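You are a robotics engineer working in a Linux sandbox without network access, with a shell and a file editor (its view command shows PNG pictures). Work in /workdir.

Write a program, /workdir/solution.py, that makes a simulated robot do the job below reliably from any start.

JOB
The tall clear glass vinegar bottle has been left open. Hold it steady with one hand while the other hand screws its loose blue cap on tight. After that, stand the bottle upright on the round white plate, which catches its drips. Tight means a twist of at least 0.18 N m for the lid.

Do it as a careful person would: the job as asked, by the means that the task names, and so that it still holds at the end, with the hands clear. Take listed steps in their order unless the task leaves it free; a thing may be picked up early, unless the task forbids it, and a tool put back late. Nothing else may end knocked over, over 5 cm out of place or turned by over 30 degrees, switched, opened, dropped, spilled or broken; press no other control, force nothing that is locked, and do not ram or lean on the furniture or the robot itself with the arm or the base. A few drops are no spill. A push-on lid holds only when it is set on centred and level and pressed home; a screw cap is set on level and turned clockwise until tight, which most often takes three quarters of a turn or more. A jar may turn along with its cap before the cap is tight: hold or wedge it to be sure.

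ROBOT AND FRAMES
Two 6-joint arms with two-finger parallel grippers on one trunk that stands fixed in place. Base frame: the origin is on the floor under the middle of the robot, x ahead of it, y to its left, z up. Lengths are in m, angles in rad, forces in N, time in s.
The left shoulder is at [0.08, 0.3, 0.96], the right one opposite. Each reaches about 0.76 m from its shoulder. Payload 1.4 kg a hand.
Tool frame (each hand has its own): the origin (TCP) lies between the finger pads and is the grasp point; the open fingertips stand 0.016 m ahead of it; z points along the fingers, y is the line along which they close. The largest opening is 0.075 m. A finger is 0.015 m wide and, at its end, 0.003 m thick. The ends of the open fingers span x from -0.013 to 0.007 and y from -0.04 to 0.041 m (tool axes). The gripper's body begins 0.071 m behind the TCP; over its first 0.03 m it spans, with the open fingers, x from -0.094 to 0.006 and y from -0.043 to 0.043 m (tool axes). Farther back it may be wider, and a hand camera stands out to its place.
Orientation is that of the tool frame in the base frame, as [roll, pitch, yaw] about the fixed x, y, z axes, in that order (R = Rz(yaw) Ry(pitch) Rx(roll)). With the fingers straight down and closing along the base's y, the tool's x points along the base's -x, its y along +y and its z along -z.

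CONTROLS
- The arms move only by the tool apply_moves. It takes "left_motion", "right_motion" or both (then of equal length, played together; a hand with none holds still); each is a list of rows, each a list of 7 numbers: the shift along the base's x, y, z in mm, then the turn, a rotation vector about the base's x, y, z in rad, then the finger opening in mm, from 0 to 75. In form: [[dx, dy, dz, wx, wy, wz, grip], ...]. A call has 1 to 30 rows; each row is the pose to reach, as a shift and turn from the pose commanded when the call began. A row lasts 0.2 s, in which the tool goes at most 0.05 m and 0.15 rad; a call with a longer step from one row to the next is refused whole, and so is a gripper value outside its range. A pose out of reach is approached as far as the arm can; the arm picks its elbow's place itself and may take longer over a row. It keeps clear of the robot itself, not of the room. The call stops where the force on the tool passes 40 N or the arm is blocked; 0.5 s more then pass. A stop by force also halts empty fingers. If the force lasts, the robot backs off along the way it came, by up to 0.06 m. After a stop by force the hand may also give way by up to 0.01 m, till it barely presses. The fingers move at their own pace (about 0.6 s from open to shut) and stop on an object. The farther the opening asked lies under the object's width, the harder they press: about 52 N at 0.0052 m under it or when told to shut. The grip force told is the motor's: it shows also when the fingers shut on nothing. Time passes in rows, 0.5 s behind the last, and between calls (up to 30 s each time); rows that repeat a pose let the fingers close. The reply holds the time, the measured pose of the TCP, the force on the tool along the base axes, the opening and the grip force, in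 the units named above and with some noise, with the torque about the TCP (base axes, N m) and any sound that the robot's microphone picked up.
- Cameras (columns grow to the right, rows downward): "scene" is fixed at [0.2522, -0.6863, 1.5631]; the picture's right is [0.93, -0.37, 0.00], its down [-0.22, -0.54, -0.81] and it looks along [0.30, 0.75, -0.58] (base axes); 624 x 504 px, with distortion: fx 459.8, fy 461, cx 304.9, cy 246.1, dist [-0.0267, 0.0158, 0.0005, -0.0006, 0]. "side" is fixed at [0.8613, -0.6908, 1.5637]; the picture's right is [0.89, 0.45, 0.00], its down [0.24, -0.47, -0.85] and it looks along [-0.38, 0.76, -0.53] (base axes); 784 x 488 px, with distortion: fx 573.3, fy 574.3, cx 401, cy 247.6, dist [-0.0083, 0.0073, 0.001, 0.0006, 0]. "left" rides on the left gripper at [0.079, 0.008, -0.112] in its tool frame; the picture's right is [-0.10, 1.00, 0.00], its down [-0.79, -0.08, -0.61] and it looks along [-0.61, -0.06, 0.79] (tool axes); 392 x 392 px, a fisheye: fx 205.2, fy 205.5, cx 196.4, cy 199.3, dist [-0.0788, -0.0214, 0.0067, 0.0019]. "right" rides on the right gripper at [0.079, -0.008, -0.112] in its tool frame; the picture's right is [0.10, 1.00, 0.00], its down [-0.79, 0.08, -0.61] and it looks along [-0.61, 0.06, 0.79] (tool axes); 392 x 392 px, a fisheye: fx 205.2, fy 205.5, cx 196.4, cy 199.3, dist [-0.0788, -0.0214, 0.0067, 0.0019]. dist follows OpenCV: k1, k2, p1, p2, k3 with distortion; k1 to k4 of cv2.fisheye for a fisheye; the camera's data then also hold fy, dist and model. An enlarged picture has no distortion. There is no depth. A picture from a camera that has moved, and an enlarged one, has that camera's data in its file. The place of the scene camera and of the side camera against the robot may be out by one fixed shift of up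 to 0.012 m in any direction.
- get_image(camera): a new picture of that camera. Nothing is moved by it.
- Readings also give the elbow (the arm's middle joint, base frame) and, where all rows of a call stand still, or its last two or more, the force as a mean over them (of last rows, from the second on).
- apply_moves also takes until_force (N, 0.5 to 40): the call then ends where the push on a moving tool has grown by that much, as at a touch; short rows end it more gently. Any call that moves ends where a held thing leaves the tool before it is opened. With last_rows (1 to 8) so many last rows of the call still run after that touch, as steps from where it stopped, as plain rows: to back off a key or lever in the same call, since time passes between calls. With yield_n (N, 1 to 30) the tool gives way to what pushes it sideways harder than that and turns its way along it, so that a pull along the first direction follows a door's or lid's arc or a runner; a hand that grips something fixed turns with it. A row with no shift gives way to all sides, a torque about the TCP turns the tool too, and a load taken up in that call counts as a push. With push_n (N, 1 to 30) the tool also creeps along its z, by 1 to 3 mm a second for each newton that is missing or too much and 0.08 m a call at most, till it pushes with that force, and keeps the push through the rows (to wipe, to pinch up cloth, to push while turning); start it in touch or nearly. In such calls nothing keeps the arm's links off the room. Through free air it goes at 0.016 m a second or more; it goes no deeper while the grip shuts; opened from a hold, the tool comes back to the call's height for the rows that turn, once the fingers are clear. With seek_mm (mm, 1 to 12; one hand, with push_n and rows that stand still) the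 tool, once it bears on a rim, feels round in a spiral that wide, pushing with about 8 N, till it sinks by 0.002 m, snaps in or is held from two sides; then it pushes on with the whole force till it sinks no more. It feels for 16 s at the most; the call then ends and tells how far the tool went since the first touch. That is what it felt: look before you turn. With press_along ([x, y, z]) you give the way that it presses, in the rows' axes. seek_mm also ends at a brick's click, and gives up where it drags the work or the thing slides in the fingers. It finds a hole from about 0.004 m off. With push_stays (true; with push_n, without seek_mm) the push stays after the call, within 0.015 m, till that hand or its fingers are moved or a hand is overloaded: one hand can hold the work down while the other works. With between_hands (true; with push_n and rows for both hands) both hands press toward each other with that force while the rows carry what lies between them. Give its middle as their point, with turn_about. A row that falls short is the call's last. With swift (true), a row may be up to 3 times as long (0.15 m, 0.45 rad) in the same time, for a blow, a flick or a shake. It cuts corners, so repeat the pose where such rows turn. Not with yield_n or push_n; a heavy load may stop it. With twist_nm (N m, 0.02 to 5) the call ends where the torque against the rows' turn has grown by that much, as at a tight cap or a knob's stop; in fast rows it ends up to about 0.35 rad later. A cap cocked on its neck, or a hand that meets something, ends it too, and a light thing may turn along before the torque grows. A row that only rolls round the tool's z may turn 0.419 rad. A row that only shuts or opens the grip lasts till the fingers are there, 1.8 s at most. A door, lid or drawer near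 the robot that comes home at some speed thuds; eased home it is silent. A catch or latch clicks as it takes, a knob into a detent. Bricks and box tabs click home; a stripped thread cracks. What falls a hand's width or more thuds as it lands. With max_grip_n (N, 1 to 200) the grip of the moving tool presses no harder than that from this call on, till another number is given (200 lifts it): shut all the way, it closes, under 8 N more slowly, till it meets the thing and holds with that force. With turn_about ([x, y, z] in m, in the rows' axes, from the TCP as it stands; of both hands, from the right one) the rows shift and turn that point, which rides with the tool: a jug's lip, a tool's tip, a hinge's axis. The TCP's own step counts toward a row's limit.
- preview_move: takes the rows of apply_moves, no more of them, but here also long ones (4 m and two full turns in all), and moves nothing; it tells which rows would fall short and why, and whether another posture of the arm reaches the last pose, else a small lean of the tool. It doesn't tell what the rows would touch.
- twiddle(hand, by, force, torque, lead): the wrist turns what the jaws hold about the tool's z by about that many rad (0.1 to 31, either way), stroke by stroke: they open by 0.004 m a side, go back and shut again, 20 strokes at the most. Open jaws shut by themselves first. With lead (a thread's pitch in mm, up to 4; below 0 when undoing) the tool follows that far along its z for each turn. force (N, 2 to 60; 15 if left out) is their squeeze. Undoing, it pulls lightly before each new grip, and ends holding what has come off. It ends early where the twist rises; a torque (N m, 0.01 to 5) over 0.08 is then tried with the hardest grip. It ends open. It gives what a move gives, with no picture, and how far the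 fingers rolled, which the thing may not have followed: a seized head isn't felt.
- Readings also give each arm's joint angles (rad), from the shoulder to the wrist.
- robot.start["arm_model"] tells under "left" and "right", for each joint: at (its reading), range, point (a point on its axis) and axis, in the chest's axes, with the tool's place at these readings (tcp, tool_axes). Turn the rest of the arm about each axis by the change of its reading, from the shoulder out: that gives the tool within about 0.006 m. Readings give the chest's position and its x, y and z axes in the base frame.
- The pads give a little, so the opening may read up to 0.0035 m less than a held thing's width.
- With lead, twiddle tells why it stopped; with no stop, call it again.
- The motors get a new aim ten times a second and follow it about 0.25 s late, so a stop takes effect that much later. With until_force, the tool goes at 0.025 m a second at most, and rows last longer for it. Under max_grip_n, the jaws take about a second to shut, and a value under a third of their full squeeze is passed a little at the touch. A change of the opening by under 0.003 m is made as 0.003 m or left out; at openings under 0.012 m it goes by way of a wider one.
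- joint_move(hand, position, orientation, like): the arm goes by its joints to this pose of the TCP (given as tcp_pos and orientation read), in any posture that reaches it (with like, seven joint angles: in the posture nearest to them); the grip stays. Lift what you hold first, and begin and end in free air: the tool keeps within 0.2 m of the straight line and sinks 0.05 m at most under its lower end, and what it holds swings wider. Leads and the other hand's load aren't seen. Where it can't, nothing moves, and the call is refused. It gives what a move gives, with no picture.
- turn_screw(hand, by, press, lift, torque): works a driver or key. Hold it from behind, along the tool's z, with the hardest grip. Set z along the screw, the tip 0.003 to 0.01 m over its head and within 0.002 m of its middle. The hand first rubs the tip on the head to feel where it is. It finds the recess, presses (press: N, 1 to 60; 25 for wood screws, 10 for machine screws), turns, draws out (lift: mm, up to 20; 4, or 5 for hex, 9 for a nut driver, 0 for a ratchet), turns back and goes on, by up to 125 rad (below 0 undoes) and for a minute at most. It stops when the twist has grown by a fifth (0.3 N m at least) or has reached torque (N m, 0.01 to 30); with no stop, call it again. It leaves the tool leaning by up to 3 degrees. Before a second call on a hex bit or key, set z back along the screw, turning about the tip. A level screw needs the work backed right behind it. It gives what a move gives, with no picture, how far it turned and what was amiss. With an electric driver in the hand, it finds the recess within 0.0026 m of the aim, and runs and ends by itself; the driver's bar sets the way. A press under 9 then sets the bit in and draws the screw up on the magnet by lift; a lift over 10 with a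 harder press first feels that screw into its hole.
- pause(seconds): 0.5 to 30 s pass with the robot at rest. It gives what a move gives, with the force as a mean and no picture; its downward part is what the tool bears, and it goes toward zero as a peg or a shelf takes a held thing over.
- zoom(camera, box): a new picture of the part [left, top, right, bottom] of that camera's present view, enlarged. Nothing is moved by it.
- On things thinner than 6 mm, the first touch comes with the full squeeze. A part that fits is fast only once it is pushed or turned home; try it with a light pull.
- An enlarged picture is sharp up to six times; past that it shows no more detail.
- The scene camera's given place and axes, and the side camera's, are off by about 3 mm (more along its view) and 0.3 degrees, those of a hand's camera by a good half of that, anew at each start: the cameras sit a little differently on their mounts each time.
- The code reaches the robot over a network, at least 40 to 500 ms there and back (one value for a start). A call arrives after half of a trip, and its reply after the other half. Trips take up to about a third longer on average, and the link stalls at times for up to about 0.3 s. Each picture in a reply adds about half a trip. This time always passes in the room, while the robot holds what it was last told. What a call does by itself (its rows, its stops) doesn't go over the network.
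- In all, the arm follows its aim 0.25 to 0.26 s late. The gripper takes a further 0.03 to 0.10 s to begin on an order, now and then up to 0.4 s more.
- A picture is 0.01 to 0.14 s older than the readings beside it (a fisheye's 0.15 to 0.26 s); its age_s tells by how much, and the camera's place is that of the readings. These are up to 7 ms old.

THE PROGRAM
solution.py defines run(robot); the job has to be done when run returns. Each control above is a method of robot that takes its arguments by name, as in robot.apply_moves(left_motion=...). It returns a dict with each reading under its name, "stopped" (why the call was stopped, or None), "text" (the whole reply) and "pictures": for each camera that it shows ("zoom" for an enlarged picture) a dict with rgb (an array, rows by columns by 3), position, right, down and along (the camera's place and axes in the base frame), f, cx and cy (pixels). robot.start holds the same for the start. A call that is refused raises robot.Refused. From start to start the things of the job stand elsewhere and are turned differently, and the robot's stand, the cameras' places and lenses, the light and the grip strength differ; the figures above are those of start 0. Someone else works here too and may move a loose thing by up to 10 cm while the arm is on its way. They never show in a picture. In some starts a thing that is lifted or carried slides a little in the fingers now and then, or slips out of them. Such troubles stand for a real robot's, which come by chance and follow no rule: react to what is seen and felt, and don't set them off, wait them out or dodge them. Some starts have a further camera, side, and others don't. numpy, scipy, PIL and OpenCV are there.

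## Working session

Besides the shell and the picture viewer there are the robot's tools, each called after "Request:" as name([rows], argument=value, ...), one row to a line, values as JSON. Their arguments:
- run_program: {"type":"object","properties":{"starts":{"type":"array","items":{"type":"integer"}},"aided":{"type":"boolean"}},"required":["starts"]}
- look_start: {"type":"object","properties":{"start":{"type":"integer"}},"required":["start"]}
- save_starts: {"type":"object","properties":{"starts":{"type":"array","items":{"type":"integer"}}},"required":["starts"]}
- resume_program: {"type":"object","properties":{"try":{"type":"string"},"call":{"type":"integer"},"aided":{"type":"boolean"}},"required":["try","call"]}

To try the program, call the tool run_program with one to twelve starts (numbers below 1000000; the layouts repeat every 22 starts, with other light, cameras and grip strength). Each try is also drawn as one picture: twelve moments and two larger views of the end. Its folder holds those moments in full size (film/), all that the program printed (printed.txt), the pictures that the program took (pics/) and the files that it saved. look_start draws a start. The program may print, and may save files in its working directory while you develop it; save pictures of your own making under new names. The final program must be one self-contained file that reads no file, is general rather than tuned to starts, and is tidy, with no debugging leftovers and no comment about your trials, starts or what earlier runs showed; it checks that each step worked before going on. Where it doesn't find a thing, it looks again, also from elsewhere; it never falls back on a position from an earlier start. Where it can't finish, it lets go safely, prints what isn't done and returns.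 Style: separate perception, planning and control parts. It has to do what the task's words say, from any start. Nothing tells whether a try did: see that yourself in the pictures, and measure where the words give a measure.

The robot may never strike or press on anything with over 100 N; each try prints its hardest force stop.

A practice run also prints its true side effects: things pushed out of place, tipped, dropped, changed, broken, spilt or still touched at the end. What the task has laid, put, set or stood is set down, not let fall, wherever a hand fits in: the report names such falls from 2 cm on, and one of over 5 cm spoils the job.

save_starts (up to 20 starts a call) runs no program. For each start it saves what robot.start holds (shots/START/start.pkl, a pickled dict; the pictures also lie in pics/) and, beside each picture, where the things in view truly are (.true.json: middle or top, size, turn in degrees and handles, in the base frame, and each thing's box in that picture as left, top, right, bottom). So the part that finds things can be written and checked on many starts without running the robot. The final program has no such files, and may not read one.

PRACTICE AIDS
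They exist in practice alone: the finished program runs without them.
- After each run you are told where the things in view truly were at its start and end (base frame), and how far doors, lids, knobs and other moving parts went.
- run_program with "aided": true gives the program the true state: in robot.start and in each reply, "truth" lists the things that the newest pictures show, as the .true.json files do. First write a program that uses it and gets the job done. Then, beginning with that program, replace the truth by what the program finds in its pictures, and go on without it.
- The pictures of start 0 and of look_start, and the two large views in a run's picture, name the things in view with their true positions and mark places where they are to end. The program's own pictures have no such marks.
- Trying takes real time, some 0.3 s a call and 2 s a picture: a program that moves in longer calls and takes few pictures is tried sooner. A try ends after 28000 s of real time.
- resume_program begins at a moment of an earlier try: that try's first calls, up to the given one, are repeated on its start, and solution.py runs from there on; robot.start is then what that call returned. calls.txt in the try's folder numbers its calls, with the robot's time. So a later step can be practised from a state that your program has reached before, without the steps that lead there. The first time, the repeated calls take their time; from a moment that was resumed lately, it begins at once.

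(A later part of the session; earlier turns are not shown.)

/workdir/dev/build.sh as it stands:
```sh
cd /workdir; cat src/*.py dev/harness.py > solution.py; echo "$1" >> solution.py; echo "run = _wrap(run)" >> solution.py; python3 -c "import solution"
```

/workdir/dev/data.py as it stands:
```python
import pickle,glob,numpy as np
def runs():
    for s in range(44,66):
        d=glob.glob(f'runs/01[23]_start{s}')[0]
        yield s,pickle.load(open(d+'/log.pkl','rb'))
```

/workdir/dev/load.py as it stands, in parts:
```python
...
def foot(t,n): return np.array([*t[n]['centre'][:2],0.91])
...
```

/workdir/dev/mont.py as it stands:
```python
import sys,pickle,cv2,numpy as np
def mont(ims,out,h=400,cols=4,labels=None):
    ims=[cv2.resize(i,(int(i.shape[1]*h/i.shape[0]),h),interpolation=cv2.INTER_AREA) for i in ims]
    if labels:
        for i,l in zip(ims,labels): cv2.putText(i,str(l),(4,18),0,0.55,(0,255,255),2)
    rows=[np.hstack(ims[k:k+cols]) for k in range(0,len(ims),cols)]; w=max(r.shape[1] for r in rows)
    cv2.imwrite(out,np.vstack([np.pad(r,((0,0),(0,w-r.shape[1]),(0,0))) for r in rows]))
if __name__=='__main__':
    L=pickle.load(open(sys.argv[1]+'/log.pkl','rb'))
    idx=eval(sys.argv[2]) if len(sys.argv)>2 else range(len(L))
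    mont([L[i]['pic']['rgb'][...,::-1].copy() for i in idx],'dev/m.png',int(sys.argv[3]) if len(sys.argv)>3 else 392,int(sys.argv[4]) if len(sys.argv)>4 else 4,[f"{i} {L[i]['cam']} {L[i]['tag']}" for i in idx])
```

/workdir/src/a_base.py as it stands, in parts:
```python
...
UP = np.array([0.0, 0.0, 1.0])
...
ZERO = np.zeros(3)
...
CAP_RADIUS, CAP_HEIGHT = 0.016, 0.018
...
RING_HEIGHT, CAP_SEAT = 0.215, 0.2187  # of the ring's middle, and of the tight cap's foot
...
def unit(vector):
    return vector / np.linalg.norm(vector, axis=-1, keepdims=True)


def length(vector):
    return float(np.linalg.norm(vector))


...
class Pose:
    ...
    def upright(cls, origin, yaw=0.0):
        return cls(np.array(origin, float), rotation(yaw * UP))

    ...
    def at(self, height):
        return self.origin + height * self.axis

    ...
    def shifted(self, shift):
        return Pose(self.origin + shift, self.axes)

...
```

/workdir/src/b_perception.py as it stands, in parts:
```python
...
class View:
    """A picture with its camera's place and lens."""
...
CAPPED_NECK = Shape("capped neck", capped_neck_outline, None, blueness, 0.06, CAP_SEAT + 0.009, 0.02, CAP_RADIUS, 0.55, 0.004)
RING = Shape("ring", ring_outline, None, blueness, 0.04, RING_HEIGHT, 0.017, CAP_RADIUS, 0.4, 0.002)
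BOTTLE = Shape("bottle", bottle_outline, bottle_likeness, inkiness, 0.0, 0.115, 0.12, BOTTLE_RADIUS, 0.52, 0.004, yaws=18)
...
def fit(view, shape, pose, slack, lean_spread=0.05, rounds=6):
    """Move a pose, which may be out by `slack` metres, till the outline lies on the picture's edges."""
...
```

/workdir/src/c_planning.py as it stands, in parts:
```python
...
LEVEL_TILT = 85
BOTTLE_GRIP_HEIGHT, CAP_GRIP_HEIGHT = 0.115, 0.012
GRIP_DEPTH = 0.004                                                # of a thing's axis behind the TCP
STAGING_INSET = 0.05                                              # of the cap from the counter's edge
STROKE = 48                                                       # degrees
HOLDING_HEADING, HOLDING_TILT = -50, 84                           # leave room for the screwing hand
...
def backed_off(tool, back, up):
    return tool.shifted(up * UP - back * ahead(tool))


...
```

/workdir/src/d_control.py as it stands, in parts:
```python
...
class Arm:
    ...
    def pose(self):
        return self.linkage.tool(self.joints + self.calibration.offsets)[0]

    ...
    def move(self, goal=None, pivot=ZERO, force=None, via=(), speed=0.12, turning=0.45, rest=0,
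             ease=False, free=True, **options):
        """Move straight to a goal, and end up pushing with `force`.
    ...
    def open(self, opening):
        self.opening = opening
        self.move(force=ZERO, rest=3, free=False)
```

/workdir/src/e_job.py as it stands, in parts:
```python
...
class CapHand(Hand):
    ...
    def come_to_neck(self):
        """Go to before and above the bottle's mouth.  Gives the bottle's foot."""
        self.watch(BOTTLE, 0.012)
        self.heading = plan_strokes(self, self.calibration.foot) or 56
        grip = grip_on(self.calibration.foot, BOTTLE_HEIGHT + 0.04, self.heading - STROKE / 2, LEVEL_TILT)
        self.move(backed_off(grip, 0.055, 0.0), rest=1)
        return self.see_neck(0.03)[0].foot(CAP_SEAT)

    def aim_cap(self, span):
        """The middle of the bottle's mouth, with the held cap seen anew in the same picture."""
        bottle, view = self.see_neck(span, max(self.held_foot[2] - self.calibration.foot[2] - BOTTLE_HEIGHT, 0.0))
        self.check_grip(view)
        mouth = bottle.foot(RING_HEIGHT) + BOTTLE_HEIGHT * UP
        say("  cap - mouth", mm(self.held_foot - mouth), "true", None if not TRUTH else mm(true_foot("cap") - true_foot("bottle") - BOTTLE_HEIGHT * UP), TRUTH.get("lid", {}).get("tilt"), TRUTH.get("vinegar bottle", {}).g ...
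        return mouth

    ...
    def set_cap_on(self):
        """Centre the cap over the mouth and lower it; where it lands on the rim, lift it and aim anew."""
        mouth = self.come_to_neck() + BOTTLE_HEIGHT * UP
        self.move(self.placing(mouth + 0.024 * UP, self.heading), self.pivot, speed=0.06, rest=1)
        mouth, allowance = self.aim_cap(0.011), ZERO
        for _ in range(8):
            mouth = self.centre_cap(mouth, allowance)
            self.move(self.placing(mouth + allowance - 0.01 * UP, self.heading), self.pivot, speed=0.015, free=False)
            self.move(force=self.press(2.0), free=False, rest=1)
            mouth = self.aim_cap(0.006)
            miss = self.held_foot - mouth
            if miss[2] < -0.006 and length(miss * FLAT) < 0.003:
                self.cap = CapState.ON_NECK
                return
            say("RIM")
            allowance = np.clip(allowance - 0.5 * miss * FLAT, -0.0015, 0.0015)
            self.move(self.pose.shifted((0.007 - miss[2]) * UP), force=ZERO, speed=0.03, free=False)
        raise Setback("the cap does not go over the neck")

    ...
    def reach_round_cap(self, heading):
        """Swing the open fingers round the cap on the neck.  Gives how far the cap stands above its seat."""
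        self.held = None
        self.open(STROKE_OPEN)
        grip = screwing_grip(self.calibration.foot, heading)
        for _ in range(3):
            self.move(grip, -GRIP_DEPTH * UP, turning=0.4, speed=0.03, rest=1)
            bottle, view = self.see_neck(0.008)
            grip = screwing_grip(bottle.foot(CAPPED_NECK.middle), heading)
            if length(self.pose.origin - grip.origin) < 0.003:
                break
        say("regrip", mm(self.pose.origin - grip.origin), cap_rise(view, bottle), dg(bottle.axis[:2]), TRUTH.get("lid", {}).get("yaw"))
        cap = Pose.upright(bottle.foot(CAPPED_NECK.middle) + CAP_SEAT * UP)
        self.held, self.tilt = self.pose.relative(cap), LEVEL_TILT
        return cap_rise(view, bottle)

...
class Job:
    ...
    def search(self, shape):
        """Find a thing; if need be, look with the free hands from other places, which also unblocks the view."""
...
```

```bash
cd /workdir && cat > dev/t_far.py <<'EOF'
from load import *
import re
def far_looks():
    for d in sorted(glob.glob('/workdir/runs/02[3-8]_start*')):
        try: L=pickle.load(open(d+'/log.pkl','rb'))
        except Exception: continue
        prev=None
        for i,l in enumerate(L):
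            rf=[f for f in l['fits'] if f[0]=='ring']
            if l['cam']=='right' and len(rf)==5 and not any(f[0]=='held cap' for f in l['fits']):
                nxt=[m for m in L[i+1:i+12] if m['cam']=='right' and 'learn' in m]
                yield d,l,rf,nxt
for d,l,rf,nxt in far_looks():
    v=View(l['pic'],l['gains'],Pose(*l['pose']))
    best=max(rf,key=lambda f:f[3]); p=Pose(best[1],best[2]); d0=length(p.at(RING_HEIGHT)-v.eye)
    out=[]
    ray=unit(p.at(RING_HEIGHT)-v.eye)
    up=Pose.upright(p.foot(RING_HEIGHT))
    for dd in (-0.036,-0.024,-0.012,0,0.012):
        s=fit(v,RING,up.shifted(dd*ray),0.003); out.append(f"{s.support:.2f}@{1000*(length(s.pose.at(RING_HEIGHT)-v.eye)-d0):+.0f}")
    print(d[-11:],l['n'],f"d {d0:.3f} q {best[3]:.2f} layers",' '.join(f"{f[3]:.2f}@{1000*(length(Pose(f[1],f[2]).at(RING_HEIGHT)-v.eye)-d0):+.0f}" for f in rf),'| along ray',' '.join(out))
EOF
python3 dev/t_far.py
```

```text
023_start80 69 d 0.190 q 0.99 layers 0.99@+0 0.99@+0 0.99@+0 0.99@+0 0.99@-0 | along ray 0.99@-0 0.99@+0 0.99@+0 0.99@+0 0.99@-0
023_start81 88 d 0.187 q 0.99 layers 0.99@+0 0.99@-0 0.99@-0 0.99@-0 0.99@-0 | along ray 0.99@-0 0.99@-0 0.99@-0 0.99@-0 0.99@-0
023_start82 83 d 0.210 q 0.92 layers 0.86@-14 0.86@-14 0.86@-14 0.85@-14 0.92@+0 | along ray 0.92@+0 0.92@+0 0.92@+0 0.92@+0 0.93@-0
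023_start83 81 d 0.182 q 0.99 layers 0.99@+0 0.99@+0 0.99@-0 0.99@+0 0.91@+9 | along ray 0.99@+0 0.99@-0 0.99@-0 0.99@-0 0.99@+0
023_start84 81 d 0.179 q 0.98 layers 0.98@+0 0.98@+0 0.98@+0 0.98@+0 0.98@+0 | along ray 0.98@+0 0.96@-0 0.96@-0 0.98@+0 0.98@+0
023_start85 100 d 0.192 q 0.92 layers 0.87@-12 0.89@-12 0.89@-12 0.86@-12 0.92@+0 | along ray 0.88@-12 0.87@-12 0.88@-12 0.87@-12 0.92@+0
023_start86 66 d 0.182 q 0.91 layers 0.88@-0 0.88@+0 0.89@+0 0.91@+0 0.87@+12 | along ray 0.88@-0 0.88@-0 0.89@+0 0.90@+0 0.89@-0
023_start87 68 d 0.215 q 0.98 layers 0.86@-14 0.85@-14 0.86@-14 0.88@-14 0.98@+0 | along ray 0.97@+1 0.97@+1 0.98@-0 0.97@+1 0.97@+1
023_start87 97 d 0.144 q 0.82 layers 0.81@-0 0.82@+0 0.82@-0 0.82@-0 0.82@-0 | along ray 0.82@-0 0.82@+0 0.82@+0 0.82@-0 0.82@+0
023_start88 65 d 0.198 q 0.91 layers 0.89@-13 0.89@-13 0.89@-13 0.89@-13 0.91@+0 | along ray 0.89@-14 0.89@-14 0.89@-13 0.89@-13 0.91@+0
023_start89 86 d 0.184 q 1.00 layers 1.00@+0 1.00@+0 1.00@+0 1.00@+0 0.92@+12 | along ray 1.00@-0 1.00@-0 1.00@+0 1.00@+0 1.00@+0
023_start90 66 d 0.187 q 1.00 layers 1.00@+0 0.99@-0 0.99@-0 0.99@+0 0.99@-0 | along ray 0.99@-0 0.99@+0 0.99@-0 0.99@+0 0.99@-0
023_start91 64 d 0.183 q 0.99 layers 0.99@+0 0.99@-0 0.99@-0 0.99@-0 0.99@-0 | along ray 0.99@+0 0.99@-0 0.99@-0 0.99@-0 0.99@-0
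025_start72 94 d 0.187 q 0.89 layers 0.86@-14 0.86@-14 0.86@-14 0.86@-14 0.89@+0 | along ray 0.86@-14 0.86@-14 0.86@-14 0.86@-14 0.89@+0
025_start77 83 d 0.175 q 0.99 layers 0.99@+0 0.99@+0 0.99@+0 0.99@-0 0.99@-0 | along ray 0.99@-0 0.98@+0 0.99@-0 0.98@+0 0.99@-0
025_start87 90 d 0.169 q 0.93 layers 0.92@+9 0.92@+9 0.93@+0 0.20@-32 0.27@+7 | along ray 0.83@+12 0.92@-0 0.92@-0 0.93@-0 0.92@-0
025_start88 68 d 0.175 q 0.99 layers 0.99@+0 0.99@+0 0.99@+0 0.99@-0 0.92@+12 | along ray 0.99@+0 0.99@+0 0.99@-0 0.99@+0 0.99@-0
026_start92 66 d 0.174 q 0.97 layers 0.95@-0 0.95@-0 0.95@-0 0.97@+0 0.92@+12 | along ray 0.91@+13 0.99@+0 0.95@-0 0.95@-0 0.95@-0
026_start93 80 d 0.185 q 0.93 layers 0.88@-12 0.87@-12 0.87@-12 0.88@-12 0.93@+0 | along ray 0.88@-12 0.87@-12 0.87@-12 0.89@-12 0.93@+0
027_start77 108 d 0.179 q 0.99 layers 0.99@+0 0.99@-0 0.99@-0 0.99@-0 0.99@-0 | along ray 0.99@+0 0.99@-0 0.99@+0 0.99@-0 0.99@-0
027_start77 116 d 0.179 q 0.99 layers 0.99@+0 0.99@-0 0.99@+0 0.99@+0 0.99@-0 | along ray 0.99@-0 0.99@+0 0.99@+0 0.99@-0 0.99@+0
027_start88 66 d 0.188 q 0.91 layers 0.85@-11 0.85@-11 0.86@-11 0.86@-11 0.91@+0 | along ray 0.86@-11 0.85@-11 0.85@-11 0.85@-11 0.91@-0
027_start88 85 d 0.173 q 0.92 layers 0.92@+0 0.90@+0 0.91@+0 0.91@+0 0.90@+12 | along ray 0.90@+0 0.91@+0 0.91@+0 0.90@+0 0.90@+0
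027_start88 112 d 0.175 q 0.98 layers 0.97@-0 0.98@+0 0.98@+0 0.98@+0 0.92@+14 | along ray 0.96@-0 0.97@-0 0.97@+0 0.98@+0 0.97@-0
027_start88 138 d 0.176 q 0.99 layers 0.96@+0 0.99@+0 0.95@-0 0.96@+0 0.91@+14 | along ray 0.96@-0 0.97@-0 0.95@-0 0.95@-0 0.96@+0
027_start88 165 d 0.170 q 0.99 layers 0.96@-0 0.96@+0 0.98@+0 0.99@+0 0.92@+13 | along ray 0.82@+12 0.96@-0 0.96@-0 0.99@+0 0.99@+0
027_start88 192 d 0.177 q 0.93 layers 0.93@+0 0.90@-0 0.91@-0 0.92@+0 0.90@+10 | along ray 0.90@-0 0.94@+0 0.92@+0 0.93@-0 0.92@-0
027_start88 218 d 0.172 q 0.98 layers 0.98@+0 0.98@-0 0.98@-0 0.98@+0 0.92@+13 | along ray 0.96@-0 0.98@+0 0.98@+0 0.94@-0 0.94@-0
027_start88 246 d 0.169 q 0.95 layers 0.95@+0 0.94@-0 0.94@-0 0.93@-0 0.91@+12 | along ray 0.94@+0 0.93@-0 0.94@-0 0.94@-0 0.93@-0
027_start88 272 d 0.175 q 1.00 layers 1.00@+0 1.00@+0 1.00@+0 1.00@+0 0.93@+12 | along ray 1.00@-0 1.00@+0 1.00@+0 1.00@+0 0.99@+0
027_start88 298 d 0.175 q 0.96 layers 0.95@-0 0.96@+0 0.95@-0 0.95@-0 0.91@+13 | along ray 0.95@-0 0.95@-0 0.95@+0 0.96@-0 0.95@-0
027_start88 325 d 0.172 q 0.99 layers 0.99@+0 0.97@+0 0.97@+0 0.99@-0 0.99@-0 | along ray 0.96@-0 0.98@-0 0.98@-0 0.98@-0 0.99@-0
027_start88 352 d 0.172 q 0.99 layers 0.98@+0 0.99@+0 0.99@+0 0.99@+0 0.92@+13 | along ray 0.98@-0 0.99@-0 0.99@+0 0.99@+0 0.99@+0
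027_start88 379 d 0.187 q 0.91 layers 0.86@-12 0.86@-12 0.87@-12 0.85@-12 0.91@+0 | along ray 0.85@-12 0.86@-12 0.85@-12 0.88@-12 0.92@-0
027_start88 405 d 0.174 q 0.97 layers 0.97@+0 0.97@+0 0.97@-0 0.97@-0 0.92@+13 | along ray 0.97@-0 0.97@+0 0.97@+0 0.97@-0 0.97@-0
027_start88 431 d 0.171 q 0.95 layers 0.95@+0 0.95@+0 0.94@-0 0.93@-0 0.92@+13 | along ray 0.94@-0 0.95@-0 0.95@-0 0.94@-0 0.95@-0
027_start88 458 d 0.170 q 0.93 layers 0.93@+0 0.93@+0 0.92@+0 0.92@+0 0.92@+14 | along ray 0.92@+0 0.93@-0 0.93@+0 0.92@+0 0.92@+0
027_start88 485 d 0.170 q 0.97 layers 0.97@+0 0.97@-0 0.97@-0 0.97@-0 0.92@+14 | along ray 0.97@+0 0.97@+0 0.97@-0 0.97@-0 0.97@-0
027_start88 512 d 0.172 q 0.96 layers 0.94@-0 0.96@+0 0.96@+0 0.96@+0 0.94@-0 | along ray 0.94@-0 0.96@+0 0.96@+0 0.96@+0 0.94@-0
027_start88 539 d 0.170 q 0.97 layers 0.97@+0 0.97@-0 0.97@-0 0.97@-0 0.92@+13 | along ray 0.97@-0 0.96@+0 0.97@-0 0.97@-0 0.97@-0
027_start88 566 d 0.173 q 0.97 layers 0.97@+0 0.97@-0 0.97@-0 0.96@-0 0.91@+11 | along ray 0.97@-0 0.97@-0 0.97@-0 0.97@+0 0.97@-0
027_start89 87 d 0.175 q 1.00 layers 1.00@+0 1.00@-0 1.00@-0 1.00@-0 1.00@-0 | along ray 1.00@-0 1.00@-0 1.00@-0 1.00@-0 1.00@-0
028_start72 93 d 0.191 q 0.88 layers 0.81@-16 0.82@-16 0.82@-16 0.82@-16 0.88@+0 | along ray 0.82@-16 0.81@-16 0.81@-16 0.88@-0 0.88@-0
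028_start72 125 d 0.190 q 0.90 layers 0.83@-16 0.83@-16 0.83@-16 0.83@-16 0.90@+0 | along ray 0.83@-16 0.83@-16 0.83@-16 0.89@+0 0.90@-0
028_start77 154 d 0.183 q 0.99 layers 0.99@+0 0.99@+0 0.99@+0 0.99@+0 0.98@-0 | along ray 0.99@+0 0.99@+0 0.99@+0 0.99@+0 0.98@-0
028_start88 68 d 0.174 q 0.93 layers 0.70@-14 0.93@+0 0.92@-0 0.92@+0 0.91@+11 | along ray 0.82@+11 0.92@-0 0.92@+0 0.94@+0 0.92@-0
028_start94 89 d 0.167 q 0.99 layers 0.98@-0 0.98@-0 0.99@+0 0.91@+9 0.91@+8 | along ray 0.98@-0 0.98@-0 0.98@-0 0.98@-0 0.98@-0
028_start95 65 d 0.170 q 0.95 layers 0.95@+0 0.95@+0 0.95@+0 0.95@-0 0.92@+11 | along ray 0.95@+0 0.95@+0 0.97@+0 0.95@+0 0.95@-0
028_start96 83 d 0.164 q 0.99 layers 0.99@+0 0.99@-0 0.99@-0 0.99@-0 0.99@-0 | along ray 0.99@-0 0.99@-0 0.99@-0 0.99@+0 0.99@-0
```

```bash
cd /workdir && grep -n -A32 "ring 0" runs/027_start89/log.txt | cut -c1-220 | head -60
```

```text
59:[89 86s] ring 0.0
60:[90 86s] ring 0.95
61-[90 86s]    learn misfit [ 1.9 -3.3 30.8] [-4.9 -0.1] offsets [-0.4  3.   0.3  2.6 -1.8 -0.6] foot [ 0.6333 -0.0866  0.9152]
62-[90 86s] in hand [ 10.6   1.5 -10.1] 85.1 [3.4 1.6] 0.88 0.0297
63-[90 86s]   cap - mouth [-2.4  0.2  3.4] true [-1.  2.  1.] 4 0
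64:[93 89s] ring 0.0
65-[94 89s] ring 1.0
66-[94 89s]    learn misfit [ -2.2  -0.3 -26.4] [ 3.  -1.6] offsets [-0.4  2.  -0.2  2.4 -1.6 -0.7] foot [ 0.63   -0.0872  0.9157]
67-[94 89s] in hand [13.2  1.2 -9.2] 84.1 [-2.1 -0.5] 0.94 0.0297
68-[94 89s]   cap - mouth [-2.2 -0.2 40.7] true [-5.  1. 40.] 4 0
69:[97 92s] ring 0.49
70-[97 92s]    learn misfit [0.4 6.6 9.4] [0.7 1.7] offsets [-0.5  2.2  0.1  2.1 -1.4 -0.5] foot [ 0.6306 -0.086   0.9158]
71-[97 92s] in hand [12.7  1.  -9.1] 83.3 [ 1.1 -0.8] 0.78 0.0297
72-[97 92s]   cap - mouth [ -1.6  -5.5 -17.3] true [0. 1. 5.] 1 0
73:[100 96s] ring 0.0
74:[101 96s] ring 0.92
75-[101 96s]    learn misfit [ -0.7   0.7 -15.9] [ 1.6 -1.3] offsets [-0.6  1.6 -0.1  1.6 -1.3 -0.6] foot [ 0.6298 -0.086   0.9155]
76-[101 96s] in hand [13.2  1.  -9.3] 83.4 [-0.4 -0.9] 0.94 0.0297
77-[101 96s]   cap - mouth [ 0.3  3.4 23.2] true [-1.  5. 23.] 1 0
78:[104 98s] ring 0.81
79-[104 98s]    learn misfit [-1.4 -3.1 -9.7] [ 0.7 -1. ] offsets [-0.5  1.4 -0.4  1.3 -1.4 -0.6] foot [ 0.6297 -0.0864  0.9155]
80-[104 98s] in hand [12.8  1.1 -8.9] 83.3 [-1.2 -1. ] 0.8 0.0297
81-[104 98s]   cap - mouth [-0.7  4.  14.3] true [-1.  5. 14.] 1 0
82:[107 101s] ring 0.83
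83-[107 101s]    learn misfit [-1.  -2.9 -4.2] [-0.1 -0.7] offsets [-0.4  1.4 -0.5  1.3 -1.5 -0.6] foot [ 0.6294 -0.0866  0.9155]
84-[107 101s] in hand [13.1  1.4 -8.9] 83.3 [ 0.3 -0.7] 0.76 0.0297
85-[107 101s]   cap - mouth [ 1.5  0.  -0. ] true [ 1.  0. -0.] 1 0
86:[110 103s] ring 0.85
87-[110 103s]    learn misfit [-0.7 -2.  -3.3] [-0.3 -0.9] offsets [-0.4  1.3 -0.6  1.3 -1.6 -0.6] foot [ 0.6293 -0.0868  0.9154]
88-[110 103s] in hand [12.8  1.  -9.1] 83.4 [ 0.3 -0.9] 0.74 0.0297
89-[110 103s]   cap - mouth [ 1.  -0.7  2.7] true [1. 0. 2.] 1 0
90:[113 106s] ring 0.82
91-[113 106s]    learn misfit [-1.3 -0.7 -2.9] [-0.3 -0.7] offsets [-0.4  1.3 -0.7  1.3 -1.8 -0.6] foot [ 0.6292 -0.0869  0.9155]
92-[113 106s] in hand [12.8  0.9 -9.4] 83.9 [-1.4 -0.6] 0.77 0.0297
93-[113 106s]   cap - mouth [ 0.9 -0.1  0.3] true [ 1.  0. -0.] 1 0
94-[113 106s] RIM
95:[116 108s] ring 0.86
96-[116 108s]    learn misfit [-1.6  0.5 -1.2] [-0.2 -0.7] offsets [-0.4  1.3 -0.8  1.3 -1.9 -0.6] foot [ 0.6292 -0.0869  0.9153]
97-[116 108s] in hand [12.2  1.  -9.3] 84.0 [ 0.5 -0. ] 0.77 0.0297
98-[116 108s]   cap - mouth [-0.1 -0.8  4.4] true [ 0. -1.  4.] 2 0
99:[119 111s] ring 0.85
100-[119 111s]    learn misfit [-0.8  0.8 -0.2] [-0.6 -0.7] offsets [-0.4  1.3 -0.8  1.3 -2.  -0.6] foot [ 0.6292 -0.0869  0.9153]
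101-[119 111s] in hand [12.9  1.  -9.2] 84.0 [ 1.1 -0. ] 0.73 0.0297
102-[119 111s]   cap - mouth [-0.3 -0.7 -0. ] true [ 0.  0. -1.] 2 0
103:[122 114s] ring 0.68
104-[122 114s]    learn misfit [-1.7  0.2 -1.3] [-0.3 -1.3] offsets [-0.4  1.3 -0.8  1.3 -2.1 -0.6] foot [ 0.629  -0.0869  0.9153]
105-[122 114s] in hand [12.6  1.  -9. ] 83.0 [-0.8 -0.5] 0.72 0.0297
106-[122 114s]   cap - mouth [  0.    0.4 -11.2] true [  1.   0. -12.] 0 0
107-[128 121s] stroke 48 [0.   0.08 0.13 0.08 0.12 0.09 0.09] 0.14 -0.04 0.0297
108-[131 125s] capped neck 0.87
109-[131 125s]    learn misfit [-0.3 -2.2  1.3] [-0.  -0.7] offsets [-0.3  1.3 -0.9  1.5 -2.1 -0.7] foot [ 0.6287 -0.0871  0.9153]
110-[131 125s] regrip [-0.   0.8  1. ] 0.002675797768846947 [ 0.  -0.7] -77.0
111-[132 128s] pinch 0.03 33.3
112-[138 135s] stroke 48 [0.   0.06 0.13 0.15 0.05 0.08 0.08] 0.1 -0.05 0.03
113-[141 140s] capped neck 0.92
114-[141 140s]    learn misfit [-0.4 -1.5  0.3] [-0.4 -0.6] offsets [-0.3  1.3 -0.9  1.6 -2.1 -0.8] foot [ 0.6286 -0.0871  0.9153]
115-[141 140s] regrip [-0.1  1.1  0.8] 0.002053542727080376 [-0.4 -0.6] -126.0
116-[142 143s] pinch 0.03 32.6
117-[148 150s] stroke 48 [0.   0.06 0.1  0.1  0.08 0.06 0.05] 0.16 0.06 0.0303
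118-[151 154s] capped neck 0.87
```

```bash
cd /workdir && sed -n 50,60p runs/027_start89/log.txt | cut -c1-200; awk '$1>=84 && $1<=110' runs/027_start89/moves.txt | cut -c1-260; ls runs/027_start89 runs/027_start89/film
```

```text
[73 65s] bottle in hand [-6.2 -0.6 -4.5] [-0.3 -0.4] 0.88 foot [ 0.6151 -0.081   0.9172] true [ 0.632 -0.083  0.91 ] 0
[75 67s] bottle in hand [-5.7 -3.6 -4.5] [-0.7 -0.5] 0.87 foot [ 0.6133 -0.0824  0.9168] true [ 0.631 -0.084  0.91 ] 0
[75 67s] clasp -50 84 0.0651 57.6 tilt 83.64370533245422 0.09265528750924545 bias [-25.    9.2   0. ]
[78 70s] find right cap [ 0.6186 -0.2755  0.9124] lean [ 0.7 -0.6] q 0.79 off [-3.4  4.3 -1.7] err [-9.4 -2.5  2.4]
[78 70s]    learn misfit [-3.3  4.2 -1.7] [ 0.7 -0.6] offsets [-0.7  1.2 -0.   1.1 -0.4 -1.6] foot [ 0.6212 -0.2792  0.9144]
[83 78s] pinch 0.0297 17.3
[85 80s] in hand [12.6  1.8 -7.9] 83.3 [-1.8 -0.7] 0.74 0.0297
[87 83s] ring 1.0
[87 83s]    learn misfit [4.9 0.1 2.5] [-2.  -2.2] offsets [-0.7  1.2 -0.   1.6 -0.3 -1.7] foot [ 0.6266 -0.086   0.914 ]
[89 86s] ring 0.0
[90 86s] ring 0.95
84 80.4 right 7 [-2.962 -0.1   96.843  0.    -0.01  -0.     0.   ] -> [0.6218, -0.2678, 1.0332] [0.033, 0.326, 0.0, 1.991, -0.702, 1.496, 0.021] [0.5, -0.5, -3.1] 0.0297 17.1
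86 83.2 right 11 [-46.106 158.469 156.136  -0.033   0.022   0.615   0.   ] -> [0.5753, -0.1114, 1.2017] [0.206, 0.218, 0.0, 1.426, -0.009, 1.065, -0.03] [0.9, -0.4, 1.4] 0.0297 17.5
88 85.5 right 7 [49.473 36.031 -2.461 -0.034  0.003  0.411  0.   ] -> [0.6226, -0.0728, 1.2075] [0.164, 0.784, 0.0, 0.504, 0.414, 0.609, -0.143] [-12.0, -2.9, -7.5] 0.0297 17.5
91 87.2 right 3 [-3.769 -1.371 13.454  0.011 -0.077  0.021  0.   ] -> [0.6283, -0.073, 1.1939] [0.157, 0.775, 0.0, 0.59, 0.325, 0.583, -0.145] [12.1, 3.0, 5.4] 0.0297 17.2
92 88.6 right 4 [-3.961  0.517 12.634  0.005 -0.03   0.     0.   ] -> [0.6206, -0.0732, 1.2157] [0.159, 0.733, 0.0, 0.606, 0.298, 0.585, -0.145] [-2.2, 0.8, -3.0] 0.0297 17.4
95 91.0 right 8 [  4.066   0.256 -35.155  -0.006   0.048  -0.005   0.   ] -> [0.6258, -0.0734, 1.1782] [0.157, 0.7, 0.0, 0.792, 0.192, 0.583, -0.145] [7.6, 1.1, 2.5] 0.0297 16.9
96 92.2 right 3 [-1.084  1.18  -0.92   0.     0.011 -0.002  0.   ] -> [0.6239, -0.0716, 1.1779] [0.161, 0.695, 0.0, 0.799, 0.197, 0.585, -0.145] [-1.3, -0.2, -0.9] 0.0297 17.2
98 94.3 right 7 [ 4.991  8.067 13.162 -0.    -0.002 -0.002  0.   ] -> [0.6242, -0.0664, 1.2041] [0.171, 0.763, 0.0, 0.583, 0.323, 0.599, -0.143] [-7.8, -1.1, -3.5] 0.0297 16.9
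99 95.5 right 3 [-3.537 -0.618  3.276  0.    -0.    -0.001  0.   ] -> [0.6249, -0.0662, 1.1982] [0.171, 0.766, 0.0, 0.592, 0.328, 0.599, -0.143] [6.2, 1.1, 2.9] 0.0297 17.2
102 97.3 right 5 [ -1.202  -5.739 -12.045  -0.      0.003  -0.004   0.   ] -> [0.6249, -0.0697, 1.1825] [0.166, 0.705, 0.0, 0.761, 0.225, 0.602, -0.143] [-0.3, 0.1, -2.0] 0.0297 17.6
103 98.5 right 3 [  4.391   0.835 -12.274  -0.006   0.026   0.007   0.   ] -> [0.6236, -0.0697, 1.1859] [0.166, 0.709, 0.0, 0.744, 0.237, 0.595, -0.143] [-9.5, -1.6, -4.1] 0.0297 17.2
105 99.8 right 3 [  1.154  -4.577 -14.389  -0.007   0.038   0.001   0.   ] -> [0.6249, -0.0729, 1.1739] [0.161, 0.717, 0.0, 0.747, 0.265, 0.593, -0.147] [0.1, 0.4, 2.1] 0.0297 17.2
106 100.9 right 3 [-3.016 -1.107 12.711  0.008 -0.033  0.002  0.   ] -> [0.6267, -0.0742, 1.1721] [0.155, 0.717, 0.0, 0.761, 0.243, 0.585, -0.145] [7.0, 1.2, 2.4] 0.0297 17.0
108 102.2 right 3 [-2.639 -0.057  8.526  0.001 -0.004  0.001  0.   ] -> [0.6225, -0.0751, 1.1832] [0.155, 0.71, 0.0, 0.733, 0.274, 0.585, -0.152] [-3.8, -0.5, -1.9] 0.0297 17.3
109 103.4 right 3 [  6.55    1.579 -18.364  -0.001   0.029   0.001   0.   ] -> [0.6261, -0.0744, 1.174] [0.155, 0.716, 0.0, 0.759, 0.241, 0.585, -0.14] [-1.7, -0.2, 0.7] 0.0297 17.0
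runs/027_start89:
calls.txt
film
film.png
log.pkl
log.txt
moves.txt
pics
printed.txt
solution.py

runs/027_start89/film:
00_0s.png
01_1s.png
02_13s.png
03_40s.png
04_58s.png
05_78s.png
06_97s.png
07_116s.png
08_137s.png
09_173s.png
10_207s.png
11_232s.png
```

```bash
cd /workdir && cat > dev/t_89.py <<'EOF'
from load import *
L=pickle.load(open('runs/027_start89/log.pkl','rb'))
for l in L:
    if 85<=l['n']<=104:
        t=l['truth']; print(l['n'],l['cam'],'eye read',np.array(l['pic']['position']),'age',l['pic'].get('age_s'),'lid',t['lid']['centre'],t['lid'].get('tilt'),'bottle',t['vinegar bottle']['centre'])
EOF
python3 dev/t_89.py; sed -n 86,93p runs/027_start89/calls.txt | cut -c1-400; python3 dev/show.py 330 4 027_start89:87f,89f,90f,93f,94f,97f
```

```text
85 right eye read [ 0.5087 -0.2865  0.9599] age 0.175 lid [0.624, -0.271, 1.009] 0 bottle [0.631, -0.083, 1.027]
87 right eye read [ 0.493  -0.1938  1.1299] age 0.199 lid [0.581, -0.12, 1.179] 0 bottle [0.631, -0.083, 1.027]
89 right eye read [ 0.5826 -0.1842  1.1394] age 0.185 lid [0.629, -0.081, 1.156] 4 bottle [0.631, -0.083, 1.027]
90 right eye read [ 0.5824 -0.1841  1.141 ] age 0.175 lid [0.63, -0.081, 1.155] 4 bottle [0.631, -0.083, 1.027]
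93 right eye read [ 0.5875 -0.1847  1.1425] age 0.185 lid [0.626, -0.082, 1.194] 4 bottle [0.631, -0.083, 1.027]
94 right eye read [ 0.5875 -0.1847  1.1425] age 0.174 lid [0.626, -0.082, 1.194] 4 bottle [0.631, -0.083, 1.027]
97 right eye read [ 0.5874 -0.1838  1.1077] age 0.195 lid [0.631, -0.082, 1.158] 1 bottle [0.631, -0.083, 1.027]
100 right eye read [ 0.5883 -0.1784  1.1275] age 0.177 lid [0.63, -0.078, 1.176] 1 bottle [0.631, -0.083, 1.027]
101 right eye read [ 0.5883 -0.1784  1.1275] age 0.2 lid [0.63, -0.078, 1.176] 1 bottle [0.631, -0.083, 1.027]
104 right eye read [ 0.5865 -0.1814  1.1156] age 0.18 lid [0.63, -0.078, 1.167] 1 bottle [0.631, -0.083, 1.027]
86 83.2 s apply_moves
87 83.3 s zoom
88 85.5 s apply_moves
89 85.5 s zoom
90 85.6 s get_image
91 87.2 s apply_moves
92 88.6 s apply_moves
93 88.6 s zoom
```

View /workdir/dev/m.png

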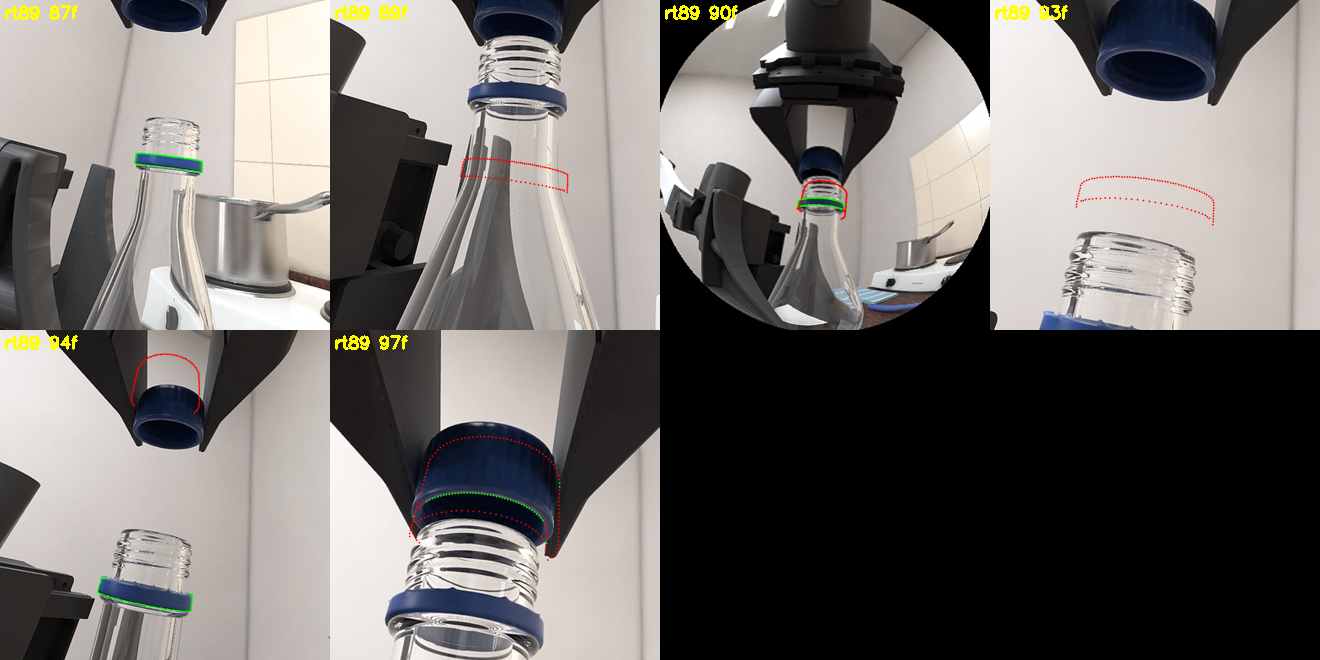

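```bash
cd /workdir && cat > dev/t_elb.py <<'EOF'
import glob,re,numpy as np
out=[]
for d in sorted(glob.glob('/workdir/runs/0[12]*_start*')):
    try: T=open(d+'/log.txt').read().splitlines(); M={int(l.split()[0]):l for l in open(d+'/moves.txt')}
    except Exception: continue
    for i,l in enumerate(T):
        if 'cap - mouth' in l and 'true [' in l:
            n=int(l[1:].split()[0]); ms=[k for k in M if k<n and ' right ' in M[k]]; m=M[max(ms)]
            parts=re.findall(r'\[([^\]]*)\]',m); tcp=np.array(eval(parts[1])); j=np.array(eval(parts[2]))
            tr=np.array([float(x) for x in re.search(r'true \[([^\]]*)\]',l).group(1).split()])
            out.append((d[-11:],n,j[2+1],tcp[2]*1000-tr[2]-1143,tr[2]))
import itertools
for k,g in itertools.groupby(out,key=lambda o:o[0]):
    g=list(g)[:5]; print(k,' | '.join(f"el {o[2]:.2f} d {o[3]:.0f} h {o[4]:.0f}" for o in g))
EOF
python3 dev/t_elb.py
```

```text
021_start72 el 0.60 d 20 h 14 | el 0.87 d 20 h 2 | el 0.94 d 20 h 5 | el 1.00 d 20 h -11
021_start77 el 0.78 d 24 h 12 | el 1.01 d 25 h 2 | el 1.16 d 23 h -11
023_start80 el 1.44 d 23 h 16 | el 1.50 d 23 h 3 | el 1.50 d 24 h 4 | el 1.50 d 23 h 4 | el 1.56 d 23 h -12
023_start81 el 0.76 d 4 h 11 | el 0.88 d 5 h 2 | el 0.97 d 4 h -12
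023_start82 el 0.42 d 24 h -3 | el 0.93 d 21 h -1 | el 1.04 d 21 h -0 | el 1.03 d 20 h 8 | el 1.10 d 20 h -12
023_start83 el 0.99 d 30 h 15 | el 1.07 d 30 h 3 | el 1.06 d 30 h 4 | el 1.06 d 31 h 4 | el 1.15 d 30 h -12
023_start84 el 0.91 d 19 h 16 | el 0.99 d 19 h 8 | el 1.09 d 19 h -0 | el 1.02 d 19 h 1 | el 0.99 d 19 h 7
023_start85 el 0.67 d 20 h 19 | el 0.85 d 21 h 2 | el 0.84 d 21 h 6 | el 0.93 d 21 h -0 | el 0.86 d 20 h 4
023_start86 el 0.93 d 16 h 14 | el 0.96 d 17 h -0 | el 0.95 d 17 h 9 | el 0.96 d 16 h 8 | el 1.04 d 17 h -12
023_start87 el 0.36 d 15 h -13 | el 0.95 d 16 h -10 | el 1.16 d 14 h -6 | el 1.42 d 11 h -0 | el 1.63 d 15 h -25
023_start88 el 0.51 d 14 h 16 | el 0.75 d 15 h 3 | el 0.83 d 14 h -0 | el 0.77 d 15 h 1 | el 0.77 d 14 h 4
023_start89 el 0.72 d 29 h 20 | el 0.78 d 30 h 6 | el 0.82 d 30 h 2 | el 0.81 d 29 h 3 | el 0.89 d 29 h -0
023_start90 el 1.09 d 5 h 11 | el 1.13 d 5 h 3 | el 1.13 d 5 h 4 | el 1.21 d 5 h -12
023_start91 el 0.87 d 9 h 11 | el 0.90 d 10 h 3 | el 0.99 d 9 h -12
025_start72 el 0.48 d 19 h 23 | el 0.76 d 20 h 13 | el 0.85 d 20 h 5 | el 0.95 d 20 h -12
025_start77 el 0.67 d 23 h 22 | el 0.83 d 24 h -0 | el 0.97 d 24 h 3 | el 1.09 d 22 h -12
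025_start87 el 0.62 d 10 h 27 | el 0.76 d 12 h 5 | el 0.79 d 12 h 7 | el 0.89 d 11 h 2 | el 0.79 d 12 h 6
025_start88 el 0.55 d 14 h 26 | el 0.79 d 14 h 7 | el 0.79 d 15 h 2 | el 0.91 d 13 h -11
026_start92 el 0.59 d 20 h 23 | el 0.83 d 20 h 5 | el 0.96 d 19 h -11
026_start93 el 0.82 d 23 h 25 | el 0.98 d 24 h 10 | el 1.04 d 23 h 3 | el 1.12 d 24 h -12
027_start77 el 0.68 d 22 h 23 | el 0.84 d 24 h 1 | el 0.74 d 21 h 5 | el 0.87 d 22 h -6 | el 0.77 d 22 h 3
027_start89 el 0.50 d 64 h 1 | el 0.61 d 33 h 40 | el 0.80 d 30 h 5 | el 0.59 d 32 h 23 | el 0.74 d 29 h 14
028_start72 el 0.45 d 20 h 22 | el 0.48 d 16 h 25 | el 0.81 d 20 h 15 | el 0.90 d 20 h 4 | el 0.98 d 18 h -11
028_start77 el 0.65 d 24 h 25 | el 0.91 d 25 h 3 | el 0.96 d 25 h 3 | el 1.03 d 23 h -0 | el 0.96 d 24 h 5
028_start88 el 0.49 d 19 h 26 | el 0.76 d 19 h 5 | el 0.85 d 18 h -11
028_start94 el 0.71 d 16 h 27 | el 0.88 d 18 h 4 | el 0.90 d 18 h 1 | el 0.96 d 17 h -12
028_start95 el 0.68 d 18 h 23 | el 1.01 d 17 h 2 | el 1.12 d 16 h -1 | el 1.06 d 16 h 4 | el 1.11 d 15 h -11
028_start96 el 0.96 d 12 h 27 | el 1.11 d 12 h 3 | el 1.09 d 12 h 7 | el 1.18 d 11 h -11
```

```bash
cd /workdir && python3 - <<'EOF'
import re
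p='src/b_perception.py'; s=open(p).read()
s=s.replace('RING_HEIGHT, 0.017, CAP_RADIUS, 0.4, 0.002)','RING_HEIGHT, 0.017, CAP_RADIUS, 0.55, 0.002)')
open(p,'w').write(s)
p='src/e_job.py'; s=open(p).read()
s=s.replace('''BOTTLE_HEIGHT + 0.04, self.heading - STROKE / 2, LEVEL_TILT)
        self.move(backed_off(grip, 0.055, 0.0), rest=1)''','''BOTTLE_HEIGHT + 0.036, self.heading, LEVEL_TILT)
        self.move(backed_off(grip, 0.055, 0.0), rest=1)''')
s=s.replace("mouth, allowance = self.aim_cap(0.011), ZERO","mouth, allowance = self.aim_cap(0.014), ZERO")
s=s.replace("self.move(grip, -GRIP_DEPTH * UP, turning=0.4","self.move(grip, GRIP_POINT, turning=0.4")
open(p,'w').write(s)
p='src/c_planning.py'; s=open(p).read()
s=s.replace('''GRIP_DEPTH = 0.004                                                # of a thing's axis behind the TCP
''','''GRIP_DEPTH = 0.004                                                # of a thing's axis behind the TCP
GRIP_POINT = np.array([0.0, 0.0, -GRIP_DEPTH])
''')
open(p,'w').write(s)
EOF
sh dev/build.sh; for d in runs/02[3-8]_start*; do echo -n "$(basename $d):$(grep -c 'find side' $d/log.txt) "; done; echo; ls shots/*/pics/*side.png | wc -l; ls shots | wc -l
```

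```text
023_start80:4 023_start81:5 023_start82:4 023_start83:5 023_start84:3 023_start85:3 023_start86:4 023_start87:32 023_start88:19 023_start89:4 023_start90:5 023_start91:5 024_start88: 025_start72:6 025_start77:18 025_start87:5 025_start88:27 026_start92:4 026_start93:5 027_start77:4 027_start88:5 027_start89:4 028_start72:6 028_start77:9 028_start88:5 028_start94:5 028_start95:6 028_start96:5 
40
40grep: runs/024_start88/log.txt: No such file or directory
```

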